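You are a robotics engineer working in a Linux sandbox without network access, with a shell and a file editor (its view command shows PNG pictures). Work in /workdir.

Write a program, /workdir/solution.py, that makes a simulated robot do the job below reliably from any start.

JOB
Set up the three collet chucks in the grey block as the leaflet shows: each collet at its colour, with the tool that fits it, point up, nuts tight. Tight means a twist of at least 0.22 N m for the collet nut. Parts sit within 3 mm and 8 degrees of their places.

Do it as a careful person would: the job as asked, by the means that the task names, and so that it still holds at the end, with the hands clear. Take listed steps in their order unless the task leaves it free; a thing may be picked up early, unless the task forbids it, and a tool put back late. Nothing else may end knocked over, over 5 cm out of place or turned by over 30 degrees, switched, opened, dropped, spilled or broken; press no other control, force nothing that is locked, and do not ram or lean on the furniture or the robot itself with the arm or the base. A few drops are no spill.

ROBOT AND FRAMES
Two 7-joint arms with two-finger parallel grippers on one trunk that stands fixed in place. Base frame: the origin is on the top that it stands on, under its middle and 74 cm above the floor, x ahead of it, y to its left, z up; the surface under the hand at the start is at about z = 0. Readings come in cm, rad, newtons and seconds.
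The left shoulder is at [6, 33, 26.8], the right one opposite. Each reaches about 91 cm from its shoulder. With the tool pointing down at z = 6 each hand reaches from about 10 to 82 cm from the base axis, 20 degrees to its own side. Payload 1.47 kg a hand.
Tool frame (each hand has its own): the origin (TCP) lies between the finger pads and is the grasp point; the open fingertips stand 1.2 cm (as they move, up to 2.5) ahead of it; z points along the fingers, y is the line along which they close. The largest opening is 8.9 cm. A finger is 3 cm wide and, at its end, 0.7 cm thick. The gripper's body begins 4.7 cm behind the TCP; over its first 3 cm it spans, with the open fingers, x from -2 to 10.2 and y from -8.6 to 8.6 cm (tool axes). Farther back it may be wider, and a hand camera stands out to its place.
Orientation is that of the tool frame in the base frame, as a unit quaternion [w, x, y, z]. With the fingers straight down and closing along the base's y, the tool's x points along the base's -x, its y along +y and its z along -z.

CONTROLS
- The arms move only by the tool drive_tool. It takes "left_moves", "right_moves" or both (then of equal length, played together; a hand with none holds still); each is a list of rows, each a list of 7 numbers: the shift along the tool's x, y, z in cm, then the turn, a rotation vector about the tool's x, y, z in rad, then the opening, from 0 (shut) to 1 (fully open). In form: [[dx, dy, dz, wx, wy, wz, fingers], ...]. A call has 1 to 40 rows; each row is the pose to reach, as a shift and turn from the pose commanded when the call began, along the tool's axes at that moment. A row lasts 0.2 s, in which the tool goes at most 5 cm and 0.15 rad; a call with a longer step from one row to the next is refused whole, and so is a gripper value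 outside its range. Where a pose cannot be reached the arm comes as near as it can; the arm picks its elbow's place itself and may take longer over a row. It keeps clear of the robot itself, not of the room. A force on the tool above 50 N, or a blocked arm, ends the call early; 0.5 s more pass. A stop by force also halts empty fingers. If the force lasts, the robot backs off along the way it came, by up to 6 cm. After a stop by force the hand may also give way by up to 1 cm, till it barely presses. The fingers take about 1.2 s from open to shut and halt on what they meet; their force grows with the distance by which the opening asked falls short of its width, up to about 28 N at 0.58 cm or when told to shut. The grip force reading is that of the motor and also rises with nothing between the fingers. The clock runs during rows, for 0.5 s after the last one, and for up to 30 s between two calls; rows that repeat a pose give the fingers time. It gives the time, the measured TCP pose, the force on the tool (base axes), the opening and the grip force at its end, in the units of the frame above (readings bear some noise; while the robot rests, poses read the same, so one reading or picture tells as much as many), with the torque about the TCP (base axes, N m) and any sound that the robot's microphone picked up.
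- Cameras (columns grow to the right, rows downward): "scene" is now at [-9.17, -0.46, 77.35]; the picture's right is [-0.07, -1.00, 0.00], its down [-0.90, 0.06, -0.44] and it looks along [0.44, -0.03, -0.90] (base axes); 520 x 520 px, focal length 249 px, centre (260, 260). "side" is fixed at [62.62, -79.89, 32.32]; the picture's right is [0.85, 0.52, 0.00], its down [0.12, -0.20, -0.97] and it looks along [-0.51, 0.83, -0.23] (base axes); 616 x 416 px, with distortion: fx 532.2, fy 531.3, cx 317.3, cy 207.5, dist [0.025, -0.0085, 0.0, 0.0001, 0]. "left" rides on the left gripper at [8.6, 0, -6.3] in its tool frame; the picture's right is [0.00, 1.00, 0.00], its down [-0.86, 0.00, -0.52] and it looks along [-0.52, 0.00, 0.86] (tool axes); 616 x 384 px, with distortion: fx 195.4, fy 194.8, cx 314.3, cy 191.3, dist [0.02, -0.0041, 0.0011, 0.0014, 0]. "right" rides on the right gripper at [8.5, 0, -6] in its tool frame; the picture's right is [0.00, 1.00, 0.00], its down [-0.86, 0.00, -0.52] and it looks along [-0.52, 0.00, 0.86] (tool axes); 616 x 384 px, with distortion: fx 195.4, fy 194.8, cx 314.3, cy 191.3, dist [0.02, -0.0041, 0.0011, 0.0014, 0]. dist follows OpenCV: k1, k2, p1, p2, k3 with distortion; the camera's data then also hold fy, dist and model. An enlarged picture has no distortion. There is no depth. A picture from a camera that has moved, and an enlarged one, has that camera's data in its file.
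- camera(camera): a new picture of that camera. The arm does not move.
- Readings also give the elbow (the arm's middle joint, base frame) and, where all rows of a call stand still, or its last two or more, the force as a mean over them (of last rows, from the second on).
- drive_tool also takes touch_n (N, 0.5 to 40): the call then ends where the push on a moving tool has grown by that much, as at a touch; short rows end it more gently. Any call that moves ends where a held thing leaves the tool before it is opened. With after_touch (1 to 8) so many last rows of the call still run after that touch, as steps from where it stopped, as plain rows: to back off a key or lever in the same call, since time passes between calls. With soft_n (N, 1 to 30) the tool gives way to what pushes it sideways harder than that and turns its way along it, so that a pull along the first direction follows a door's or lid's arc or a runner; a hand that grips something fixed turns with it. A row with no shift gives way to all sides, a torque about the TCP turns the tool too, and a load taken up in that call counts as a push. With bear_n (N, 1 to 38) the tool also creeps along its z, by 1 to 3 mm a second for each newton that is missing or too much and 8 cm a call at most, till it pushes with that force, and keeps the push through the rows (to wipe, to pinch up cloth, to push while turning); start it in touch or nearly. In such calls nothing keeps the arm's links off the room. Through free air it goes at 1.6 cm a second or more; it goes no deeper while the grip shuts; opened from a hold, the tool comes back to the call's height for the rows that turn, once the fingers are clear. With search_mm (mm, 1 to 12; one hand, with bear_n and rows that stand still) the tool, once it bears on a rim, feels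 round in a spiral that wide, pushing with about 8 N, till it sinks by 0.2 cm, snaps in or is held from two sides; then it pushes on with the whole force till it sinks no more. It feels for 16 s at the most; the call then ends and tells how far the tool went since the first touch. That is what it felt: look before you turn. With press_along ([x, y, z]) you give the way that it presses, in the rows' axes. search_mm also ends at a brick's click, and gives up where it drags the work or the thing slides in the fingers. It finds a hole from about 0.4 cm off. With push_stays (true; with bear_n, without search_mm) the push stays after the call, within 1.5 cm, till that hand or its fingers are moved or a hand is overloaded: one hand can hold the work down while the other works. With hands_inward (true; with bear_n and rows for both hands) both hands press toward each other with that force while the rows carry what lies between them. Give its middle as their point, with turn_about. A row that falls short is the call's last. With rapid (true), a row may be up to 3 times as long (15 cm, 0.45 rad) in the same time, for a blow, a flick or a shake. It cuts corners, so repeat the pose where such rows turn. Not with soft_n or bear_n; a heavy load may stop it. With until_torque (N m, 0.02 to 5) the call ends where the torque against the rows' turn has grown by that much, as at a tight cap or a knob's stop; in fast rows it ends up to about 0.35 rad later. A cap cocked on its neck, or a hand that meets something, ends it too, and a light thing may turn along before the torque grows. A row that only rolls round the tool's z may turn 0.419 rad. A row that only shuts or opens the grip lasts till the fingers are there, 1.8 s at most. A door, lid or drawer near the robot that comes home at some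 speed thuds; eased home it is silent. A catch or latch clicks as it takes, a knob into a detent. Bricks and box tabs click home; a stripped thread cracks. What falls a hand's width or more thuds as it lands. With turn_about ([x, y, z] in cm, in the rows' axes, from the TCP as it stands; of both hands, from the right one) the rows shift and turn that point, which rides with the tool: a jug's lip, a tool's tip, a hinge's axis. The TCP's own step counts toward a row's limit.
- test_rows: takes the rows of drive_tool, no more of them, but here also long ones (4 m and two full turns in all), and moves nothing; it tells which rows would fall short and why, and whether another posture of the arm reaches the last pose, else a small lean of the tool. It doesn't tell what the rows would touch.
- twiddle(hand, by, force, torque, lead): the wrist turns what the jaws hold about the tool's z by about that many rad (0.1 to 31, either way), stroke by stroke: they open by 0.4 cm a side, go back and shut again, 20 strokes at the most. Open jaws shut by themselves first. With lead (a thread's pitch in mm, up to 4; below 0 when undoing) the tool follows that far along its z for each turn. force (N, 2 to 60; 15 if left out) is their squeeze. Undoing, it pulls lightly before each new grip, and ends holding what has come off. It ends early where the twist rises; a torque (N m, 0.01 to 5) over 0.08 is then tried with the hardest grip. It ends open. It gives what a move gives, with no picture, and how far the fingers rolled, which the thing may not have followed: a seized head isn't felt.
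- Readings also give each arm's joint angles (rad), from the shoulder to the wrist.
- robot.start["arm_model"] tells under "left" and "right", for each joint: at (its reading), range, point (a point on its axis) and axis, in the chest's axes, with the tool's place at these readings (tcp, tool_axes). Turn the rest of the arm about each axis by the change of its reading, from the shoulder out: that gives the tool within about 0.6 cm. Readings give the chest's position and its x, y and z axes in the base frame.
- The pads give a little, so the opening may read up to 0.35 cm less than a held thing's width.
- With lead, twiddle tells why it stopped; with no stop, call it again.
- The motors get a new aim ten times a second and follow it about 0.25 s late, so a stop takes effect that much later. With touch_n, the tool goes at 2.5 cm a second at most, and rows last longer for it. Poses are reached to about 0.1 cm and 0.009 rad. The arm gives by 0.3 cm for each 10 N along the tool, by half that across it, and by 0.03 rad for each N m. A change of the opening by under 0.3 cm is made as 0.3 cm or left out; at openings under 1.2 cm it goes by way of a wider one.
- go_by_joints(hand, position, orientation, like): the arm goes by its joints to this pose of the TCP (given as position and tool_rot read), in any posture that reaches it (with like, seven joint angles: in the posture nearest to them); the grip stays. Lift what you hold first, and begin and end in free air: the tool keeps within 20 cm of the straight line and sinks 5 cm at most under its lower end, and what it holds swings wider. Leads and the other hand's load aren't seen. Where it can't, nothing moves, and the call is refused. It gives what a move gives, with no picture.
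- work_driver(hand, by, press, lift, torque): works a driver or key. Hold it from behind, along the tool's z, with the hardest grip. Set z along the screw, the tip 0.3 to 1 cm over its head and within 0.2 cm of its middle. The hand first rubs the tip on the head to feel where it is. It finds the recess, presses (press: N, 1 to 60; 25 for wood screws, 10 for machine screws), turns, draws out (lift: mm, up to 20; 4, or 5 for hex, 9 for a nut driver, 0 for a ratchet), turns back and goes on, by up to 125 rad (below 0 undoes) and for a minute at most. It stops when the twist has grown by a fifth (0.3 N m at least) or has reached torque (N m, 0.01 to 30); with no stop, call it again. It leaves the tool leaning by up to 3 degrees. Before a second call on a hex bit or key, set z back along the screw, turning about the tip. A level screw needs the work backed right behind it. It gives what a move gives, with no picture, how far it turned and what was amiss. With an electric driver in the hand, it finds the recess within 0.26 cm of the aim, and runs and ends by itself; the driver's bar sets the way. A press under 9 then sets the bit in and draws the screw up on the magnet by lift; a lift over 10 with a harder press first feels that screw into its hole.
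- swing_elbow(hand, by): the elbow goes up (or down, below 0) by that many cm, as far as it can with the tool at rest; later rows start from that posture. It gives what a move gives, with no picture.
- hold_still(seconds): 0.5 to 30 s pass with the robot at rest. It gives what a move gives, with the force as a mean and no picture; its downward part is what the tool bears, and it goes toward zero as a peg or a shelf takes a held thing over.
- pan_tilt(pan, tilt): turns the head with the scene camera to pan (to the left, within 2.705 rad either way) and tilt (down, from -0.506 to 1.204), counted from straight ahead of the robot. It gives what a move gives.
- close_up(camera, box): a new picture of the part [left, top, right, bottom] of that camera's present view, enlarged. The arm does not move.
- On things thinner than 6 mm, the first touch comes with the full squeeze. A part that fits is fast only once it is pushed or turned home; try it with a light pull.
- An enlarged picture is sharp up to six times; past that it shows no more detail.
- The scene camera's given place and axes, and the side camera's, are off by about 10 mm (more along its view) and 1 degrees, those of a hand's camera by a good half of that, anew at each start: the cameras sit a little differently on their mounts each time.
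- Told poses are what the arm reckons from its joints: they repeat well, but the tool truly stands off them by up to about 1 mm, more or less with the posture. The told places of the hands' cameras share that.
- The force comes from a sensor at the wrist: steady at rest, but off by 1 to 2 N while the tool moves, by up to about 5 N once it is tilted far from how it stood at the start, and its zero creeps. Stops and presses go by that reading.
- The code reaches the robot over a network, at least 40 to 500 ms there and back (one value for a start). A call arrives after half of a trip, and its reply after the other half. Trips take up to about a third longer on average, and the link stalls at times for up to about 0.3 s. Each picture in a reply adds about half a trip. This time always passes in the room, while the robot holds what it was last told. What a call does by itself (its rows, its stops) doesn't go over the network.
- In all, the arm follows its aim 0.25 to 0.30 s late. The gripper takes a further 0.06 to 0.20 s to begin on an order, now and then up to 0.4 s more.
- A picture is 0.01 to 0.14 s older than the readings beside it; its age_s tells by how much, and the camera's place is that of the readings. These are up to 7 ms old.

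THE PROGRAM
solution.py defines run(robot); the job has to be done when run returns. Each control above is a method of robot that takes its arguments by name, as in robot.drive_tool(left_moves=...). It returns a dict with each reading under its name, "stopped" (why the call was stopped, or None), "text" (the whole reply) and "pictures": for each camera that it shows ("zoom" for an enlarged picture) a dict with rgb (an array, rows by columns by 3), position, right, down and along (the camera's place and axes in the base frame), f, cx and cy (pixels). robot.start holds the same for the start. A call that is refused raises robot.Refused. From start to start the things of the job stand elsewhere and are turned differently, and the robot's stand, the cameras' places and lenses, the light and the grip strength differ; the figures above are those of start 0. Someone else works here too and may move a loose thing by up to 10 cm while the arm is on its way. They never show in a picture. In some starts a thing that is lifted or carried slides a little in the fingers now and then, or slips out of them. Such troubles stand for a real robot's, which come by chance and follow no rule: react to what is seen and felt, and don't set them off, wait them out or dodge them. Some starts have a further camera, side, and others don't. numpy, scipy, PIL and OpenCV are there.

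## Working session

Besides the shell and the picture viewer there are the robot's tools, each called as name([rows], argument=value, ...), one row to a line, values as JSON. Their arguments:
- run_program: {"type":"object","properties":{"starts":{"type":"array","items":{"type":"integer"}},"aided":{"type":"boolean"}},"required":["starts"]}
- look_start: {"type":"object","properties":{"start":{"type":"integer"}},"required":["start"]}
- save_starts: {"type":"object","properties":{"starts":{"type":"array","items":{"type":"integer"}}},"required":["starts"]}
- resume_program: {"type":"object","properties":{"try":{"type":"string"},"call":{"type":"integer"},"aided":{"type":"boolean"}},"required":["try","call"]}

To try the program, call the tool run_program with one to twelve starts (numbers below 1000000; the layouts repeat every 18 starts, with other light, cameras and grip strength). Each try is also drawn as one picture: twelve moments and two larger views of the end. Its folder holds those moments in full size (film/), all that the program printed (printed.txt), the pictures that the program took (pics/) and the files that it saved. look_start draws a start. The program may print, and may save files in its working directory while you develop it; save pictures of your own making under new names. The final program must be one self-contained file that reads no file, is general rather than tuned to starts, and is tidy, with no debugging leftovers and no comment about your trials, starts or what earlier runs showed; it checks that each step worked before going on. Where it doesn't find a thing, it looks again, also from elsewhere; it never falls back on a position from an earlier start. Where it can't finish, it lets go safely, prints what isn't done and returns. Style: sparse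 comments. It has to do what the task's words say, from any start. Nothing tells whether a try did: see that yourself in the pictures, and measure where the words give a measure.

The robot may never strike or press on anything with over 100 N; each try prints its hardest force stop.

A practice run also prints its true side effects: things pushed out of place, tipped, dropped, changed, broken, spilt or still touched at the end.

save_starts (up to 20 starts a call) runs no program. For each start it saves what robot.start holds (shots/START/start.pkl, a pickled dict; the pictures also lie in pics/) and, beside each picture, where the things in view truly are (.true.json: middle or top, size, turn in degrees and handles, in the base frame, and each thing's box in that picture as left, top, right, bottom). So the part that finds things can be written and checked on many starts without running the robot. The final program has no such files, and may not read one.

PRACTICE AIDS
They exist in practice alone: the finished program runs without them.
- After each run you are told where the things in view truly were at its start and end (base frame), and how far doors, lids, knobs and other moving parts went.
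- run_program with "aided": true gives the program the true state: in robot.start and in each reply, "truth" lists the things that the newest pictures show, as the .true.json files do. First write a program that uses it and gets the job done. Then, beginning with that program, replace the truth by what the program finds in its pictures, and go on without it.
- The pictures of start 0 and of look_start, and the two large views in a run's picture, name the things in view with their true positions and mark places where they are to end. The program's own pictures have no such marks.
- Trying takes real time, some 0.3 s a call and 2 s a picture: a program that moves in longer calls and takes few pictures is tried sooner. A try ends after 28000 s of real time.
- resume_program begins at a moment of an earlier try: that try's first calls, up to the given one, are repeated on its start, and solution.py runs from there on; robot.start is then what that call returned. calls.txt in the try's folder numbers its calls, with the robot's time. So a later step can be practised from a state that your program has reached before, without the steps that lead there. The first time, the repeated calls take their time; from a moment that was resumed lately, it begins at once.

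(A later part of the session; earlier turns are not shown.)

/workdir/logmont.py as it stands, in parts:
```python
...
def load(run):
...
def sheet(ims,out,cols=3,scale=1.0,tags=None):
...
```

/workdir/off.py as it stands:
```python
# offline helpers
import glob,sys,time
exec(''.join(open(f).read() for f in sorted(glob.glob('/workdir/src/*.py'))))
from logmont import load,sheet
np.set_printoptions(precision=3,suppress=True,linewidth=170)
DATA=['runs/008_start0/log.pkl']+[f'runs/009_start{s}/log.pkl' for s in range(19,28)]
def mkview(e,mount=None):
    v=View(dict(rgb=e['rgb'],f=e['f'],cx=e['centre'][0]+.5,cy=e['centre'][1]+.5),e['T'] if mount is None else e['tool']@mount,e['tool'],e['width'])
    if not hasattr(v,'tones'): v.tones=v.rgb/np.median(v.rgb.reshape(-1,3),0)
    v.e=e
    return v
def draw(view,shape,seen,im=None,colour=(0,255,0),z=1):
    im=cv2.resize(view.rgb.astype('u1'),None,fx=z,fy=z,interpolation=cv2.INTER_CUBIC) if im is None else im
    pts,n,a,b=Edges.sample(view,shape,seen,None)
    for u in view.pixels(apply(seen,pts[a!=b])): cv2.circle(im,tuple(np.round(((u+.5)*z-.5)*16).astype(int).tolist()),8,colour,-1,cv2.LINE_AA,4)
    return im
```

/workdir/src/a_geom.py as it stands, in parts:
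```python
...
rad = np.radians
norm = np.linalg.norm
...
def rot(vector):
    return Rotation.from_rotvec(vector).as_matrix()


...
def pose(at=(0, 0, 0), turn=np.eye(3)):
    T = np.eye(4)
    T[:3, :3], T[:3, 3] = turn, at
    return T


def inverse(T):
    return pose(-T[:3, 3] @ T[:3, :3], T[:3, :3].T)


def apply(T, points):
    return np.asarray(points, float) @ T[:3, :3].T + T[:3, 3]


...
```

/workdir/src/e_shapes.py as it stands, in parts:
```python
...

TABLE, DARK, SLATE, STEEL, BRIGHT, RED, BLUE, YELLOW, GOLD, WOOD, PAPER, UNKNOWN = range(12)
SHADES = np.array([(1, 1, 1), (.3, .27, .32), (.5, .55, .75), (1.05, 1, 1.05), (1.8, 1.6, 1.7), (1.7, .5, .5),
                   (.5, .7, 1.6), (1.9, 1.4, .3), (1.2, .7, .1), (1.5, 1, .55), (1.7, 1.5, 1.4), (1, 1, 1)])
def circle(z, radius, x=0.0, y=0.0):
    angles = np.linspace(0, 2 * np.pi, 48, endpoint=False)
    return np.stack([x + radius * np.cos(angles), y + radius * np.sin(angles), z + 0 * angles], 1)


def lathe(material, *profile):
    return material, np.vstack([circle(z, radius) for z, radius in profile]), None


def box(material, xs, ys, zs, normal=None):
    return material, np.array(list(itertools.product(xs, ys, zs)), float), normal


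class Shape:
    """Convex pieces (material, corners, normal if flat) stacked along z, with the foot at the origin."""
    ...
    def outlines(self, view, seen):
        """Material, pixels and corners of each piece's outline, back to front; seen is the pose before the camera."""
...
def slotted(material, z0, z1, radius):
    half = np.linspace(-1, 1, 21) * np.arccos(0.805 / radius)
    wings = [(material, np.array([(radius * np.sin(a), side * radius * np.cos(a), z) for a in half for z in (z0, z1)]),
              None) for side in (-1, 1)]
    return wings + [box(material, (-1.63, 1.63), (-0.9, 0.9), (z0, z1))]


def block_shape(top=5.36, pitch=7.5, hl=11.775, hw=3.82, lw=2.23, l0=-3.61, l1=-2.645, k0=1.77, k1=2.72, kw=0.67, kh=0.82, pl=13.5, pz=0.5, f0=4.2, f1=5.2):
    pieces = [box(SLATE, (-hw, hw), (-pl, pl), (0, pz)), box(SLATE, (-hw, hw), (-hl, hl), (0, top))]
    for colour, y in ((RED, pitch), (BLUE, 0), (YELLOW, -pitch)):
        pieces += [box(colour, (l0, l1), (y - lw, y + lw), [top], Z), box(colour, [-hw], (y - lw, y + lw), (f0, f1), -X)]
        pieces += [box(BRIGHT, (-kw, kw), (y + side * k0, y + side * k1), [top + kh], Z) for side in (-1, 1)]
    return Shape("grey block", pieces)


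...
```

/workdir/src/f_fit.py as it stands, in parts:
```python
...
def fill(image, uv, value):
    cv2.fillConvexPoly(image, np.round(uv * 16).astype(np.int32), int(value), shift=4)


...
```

View /workdir/v/a.png

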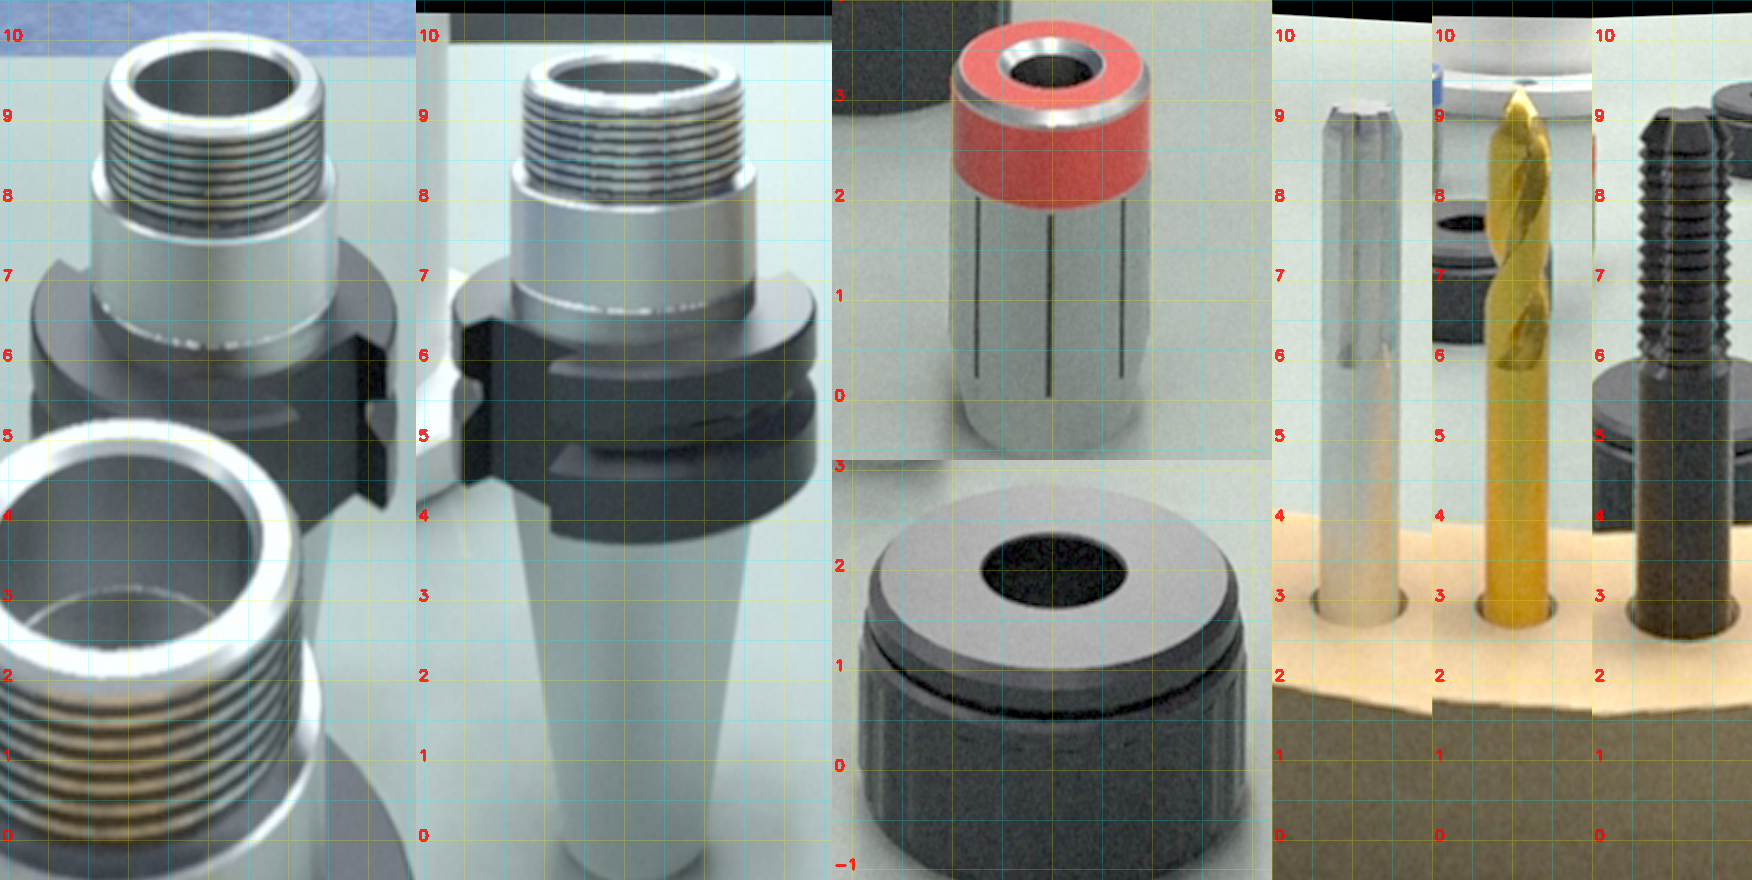

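View /workdir/v/a1.png

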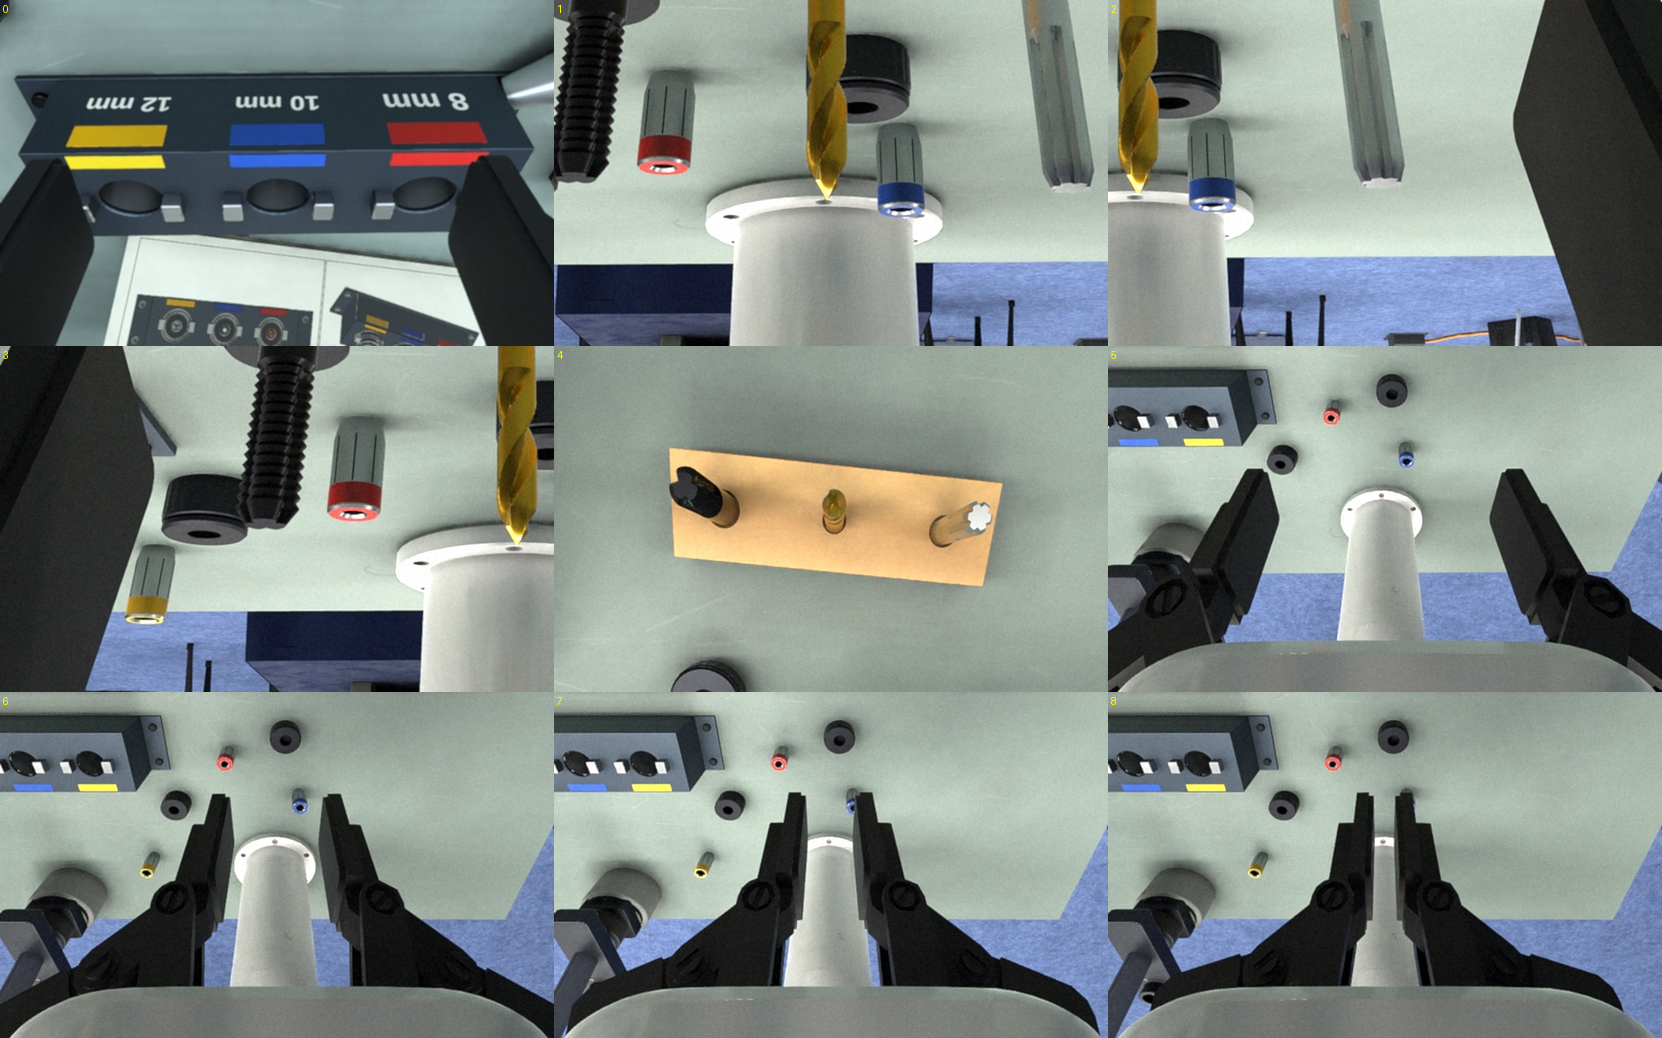

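```bash
cd /workdir && python3 - <<'EOF'
s=open('src/e_shapes.py').read()
i=s.index('def block_shape'); s=s[:i]+'''def disc(material, z, radius, side=1, y=0.0):
    return material, circle(z, radius, y=y), side * Z


def block_shape(top=5.36, pitch=7.5, hl=11.775, hw=3.82, lw=2.23, l0=-3.61, l1=-2.645, k0=1.77, k1=2.72, kw=0.67, kh=0.82, pl=13.9, pz=0.4, f0=3.65, f1=4.95):
    pieces = [box(SLATE, (-hw, hw), (-pl, pl), (0, pz)), box(SLATE, (-hw, hw), (-hl, hl), (0, top))]
    for colour, y in ((RED, pitch), (BLUE, 0), (YELLOW, -pitch)):
        pieces += [box(colour, (l0, l1), (y - lw, y + lw), [top], Z), box(colour, [-hw], (y - lw, y + lw), (f0, f1), -X)]
        pieces += [box(BRIGHT, (-kw, kw), (y + side * k0, y + side * k1), [top + kh], Z) for side in (-1, 1)]
    return Shape("grey block", pieces)


def collet_shape(name, colour, bore):
    return Shape(name, [lathe(STEEL, (0, 0.87), (0.7, 1), (2.45, 1)), lathe(colour, (2.45, 1), (3.27, 1)),
                        lathe(STEEL, (3.27, 1), (3.4, 0.9)), disc(colour, 3.4, 0.88),
                        disc(STEEL, 3.4, bore + 0.15), disc(HOLE, 3.4, bore)])


def tool_shape(name, material, radius, tip):
    return Shape(name, [lathe(material, (0, radius), (8.4, radius), (8.8, tip))], material=material)


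def wooden_shape(name, half_length, half_width, top, pitch, hole):
    return Shape(name, [box(WOOD, (-half_width, half_width), (-half_length, half_length), (0.25, top))]
                 + [disc(HOLE, top, hole, y=k * pitch) for k in (-1, 0, 1)], pitch=pitch)


BLOCK = block_shape()
CARRIER = wooden_shape("chuck carrier", 10, 2.9, 5.4, 6.8, 1.62)
RACK = wooden_shape("drill block", 7, 2, 3, 4.8, 0.55)
LEAFLET = Shape("leaflet", [(PAPER, np.array([(x, y, z) for x, z in ((-9.65, 0), (9.65, 26.5)) for y in (-21, 21)]), None)])
CHUCK = Shape("chuck", [lathe(STEEL, (0, 0.89), (4.8, 1.59)), *slotted(DARK, 4.8, 6.7, 2.3),
                        lathe(STEEL, (6.7, 1.53), (8.3, 1.53)), lathe(STEEL, (8.3, 1.39), (9.5, 1.39), (9.6, 1.3))])
NUT = Shape("nut", [lathe(DARK, (0, 1.9), (1.8, 1.89), (2.05, 1.75)), disc(HOLE, 2.05, 0.74), disc(HOLE, 0, 1.4, -1)])
COLLETS = [collet_shape("red collet", RED, 0.42), collet_shape("blue collet", BLUE, 0.52),
           collet_shape("yellow collet", YELLOW, 0.62)]
TOOLS = [tool_shape("gold drill", GOLD, 0.4, 0.05), tool_shape("silver reamer", STEEL, 0.5, 0.38),
         tool_shape("black tap", DARK, 0.6, 0.35)]
'''
s=s.replace("TABLE, DARK, SLATE, STEEL, BRIGHT, RED, BLUE, YELLOW, GOLD, WOOD, PAPER, UNKNOWN = range(12)","TABLE, HOLE, DARK, SLATE, STEEL, BRIGHT, RED, BLUE, YELLOW, GOLD, WOOD, PAPER, UNKNOWN = range(13)")
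s=s.replace("np.array([(1, 1, 1), (.3, .27, .32),","np.array([(1, 1, 1), (.1, .1, .1), (.3, .27, .32),")
open('src/e_shapes.py','w').write(s)
EOF
cat >> off.py <<'EOF'
import pickle
BY={'collet chuck':CHUCK,'collet nut':NUT,'chuck carrier block':CARRIER,'drill block':RACK,'collet chuck leaflet':LEAFLET,**{s.name:s for s in COLLETS+TOOLS}}
def true_pose(t):
    sh=BY[t['name']]; R=rot(Z*rad(t['yaw']+(90 if sh in(CARRIER,RACK,LEAFLET) else 0)))
    return sh,pose(np.array(t['centre'])-Z*sh.length/2,R)
def sets():
    cal=pickle.load(open('/workdir/cal.pkl','rb'))
    for f in DATA:
        L=load(f); truth={}
        for t in [e for e in L if 'truth' in e][0]['truth']: truth[t['name'],tuple(np.round(np.array(t['centre'])/1.5))]=t
        B=pose(np.round(cal[f,'right'][1][:3,3]))
        yield f,[mkview(e,cal[f,e['tag'].split()[1]][0] if e['tool'] is not None else None) for e in L],list(truth.values()),B
EOF
cat > g8.py <<'EOF'
exec(open('off.py').read())
from collections import defaultdict
S=defaultdict(list); ims=[]
for f,V,truth,B in sets():
    things=[true_pose(t) for t in truth if t['tilt']<5]+[(BLOCK,B)]
    tint={}
    for v in V:
        if v.tool is None: continue
        cam=v.e['tag'].split()[1]
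        lab=np.zeros(v.size[::-1],'u1')
        for sh,T in sorted(things,key=lambda t:-norm(apply(t[1],t[0].middle)-v.T[:3,3])):
            seen=inverse(v.T)@T
            if apply(seen,sh.middle)[2]<5: continue
            for m,uv,_ in sh.outlines(v,seen): fill(lab,uv,m)
        if 'look' in v.e['tag']:
            tab=np.median(v.rgb[lab==0],0); tint.setdefault(cam,[]).append(tab)
        else:
            if 'cal' in v.e['tag'] and len(ims)<4 and f==DATA[1]: 
                im=None
                for sh,T in things:
                    if apply(inverse(v.T)@T,sh.middle)[2]>5: im=draw(v,sh,inverse(v.T)@T,im)
                ims.append(im)
        v.lab=lab
    for cam in tint:
        t=np.array(tint[cam]); print(f[5:16],cam,np.median(t,0),'lum',t[:,1].round(),'a sd',np.log(t[:,0]/t[:,1]).std().round(3),np.log(t[:,2]/t[:,1]).std().round(3))
    for v in V:
        if v.tool is None: continue
        t=np.median(tint[v.e['tag'].split()[1]],0); rel=np.log((cv2.GaussianBlur(v.rgb,(0,0),1)+10)/(t+10))
        F=np.stack([rel.mean(-1),rel[...,0]-rel[...,1],rel[...,2]-rel[...,1]],-1)
        for m in np.unique(v.lab):
            if m==0 and 'look' not in v.e['tag']: continue
            k=cv2.erode((v.lab==m).astype('u1'),np.ones((5,5)))>0; k[300:]=0
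            x=F[k]
            if len(x): S[m].append(x[np.random.randint(len(x),size=min(len(x)//4+1,150))])
pickle.dump(dict(S),open('col.pkl','wb'))
names='TABLE HOLE DARK SLATE STEEL BRIGHT RED BLUE YELLOW GOLD WOOD PAPER'.split(); P=[]
for m in sorted(S):
    x=np.vstack(S[m]); im=np.full((500,250,3),255,'u1')
    for g in np.arange(-1.5,1.6,.5):
        c=(200,200,255) if g==0 else (220,220,220); p=int(125+g*80)
        cv2.line(im,(p,0),(p,500),c); cv2.line(im,(0,250-p),(250,250-p),c); cv2.line(im,(0,int(340-g*80)),(250,int(340-g*80)),c)
    for l,a,b in x[np.random.randint(len(x),size=3000)]:
        cv2.circle(im,(int(125+a*80),int(125-b*80)),0,(0,0,0)); cv2.circle(im,(int(125+b*80),int(340-l*80)),0,(150,0,0))
    cv2.putText(im,names[m],(5,25),0,.6,(255,0,0),2); P.append(im)
sheet(P,'v/a.png',6); sheet(ims,'v/a1.png',2)
EOF
python3 g8.py
```

```text
008_start0/ right [145. 156. 146.] lum [156. 165. 154. 161. 158. 153. 123.] a sd 0.007 0.003
008_start0/ left [117.5 137.  136. ] lum [150. 125. 122. 149.] a sd 0.006 0.005
009_start19 right [118. 128. 127.] lum [125. 113. 128. 142. 148. 137. 121.] a sd 0.007 0.004
009_start19 left [118. 136. 138.] lum [161. 136. 130. 136.] a sd 0.001 0.002
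009_start20 right [124. 131. 126.] lum [143. 134. 129. 131. 130. 125. 133.] a sd 0.005 0.005
009_start20 left [124. 132. 126.] lum [129. 125. 140. 135.] a sd 0.007 0.002
009_start21 right [125.  128.5 117.5] lum [126. 131. 126. 116. 136. 132.] a sd 0.006 0.005
009_start21 left [112. 117. 108.] lum [118. 104. 116. 119.] a sd 0.003 0.001
009_start22 right [128.  139.5 135. ] lum [146. 130. 139. 137. 140. 143.] a sd 0.008 0.003
009_start22 left [122.  141.5 146.5] lum [139. 143. 140. 159.] a sd 0.003 0.003
009_start23 right [137. 143. 135.] lum [140. 132. 143. 148. 148. 144. 127.] a sd 0.005 0.004
009_start23 left [109.5 118.5 113. ] lum [122. 105. 123. 115.] a sd 0.007 0.004
009_start24 right [106.5 112.5 109.5] lum [111. 113. 119. 105. 112. 130.] a sd 0.005 0.009
009_start24 left [119. 131. 126.] lum [127. 133. 131.] a sd 0.006 0.02
009_start25 right [125. 133. 124.] lum [134. 133. 119. 127. 139. 142. 118.] a sd 0.005 0.003
009_start25 left [119.5 127.  120. ] lum [123. 119. 131. 136.] a sd 0.004 0.002
009_start26 right [125. 130. 115.] lum [129. 155. 127. 129. 138. 141. 130.] a sd 0.005 0.006
009_start26 left [130.  133.5 115.5] lum [137. 126. 130. 138.] a sd 0.004 0.004
009_start27 right [101. 112. 105.] lum [124. 112. 100. 105. 112. 128.  89.] a sd 0.003 0.003
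009_start27 left [108.  117.5 109.5] lum [136. 116. 119. 115.] a sd 0.008 0.005
```

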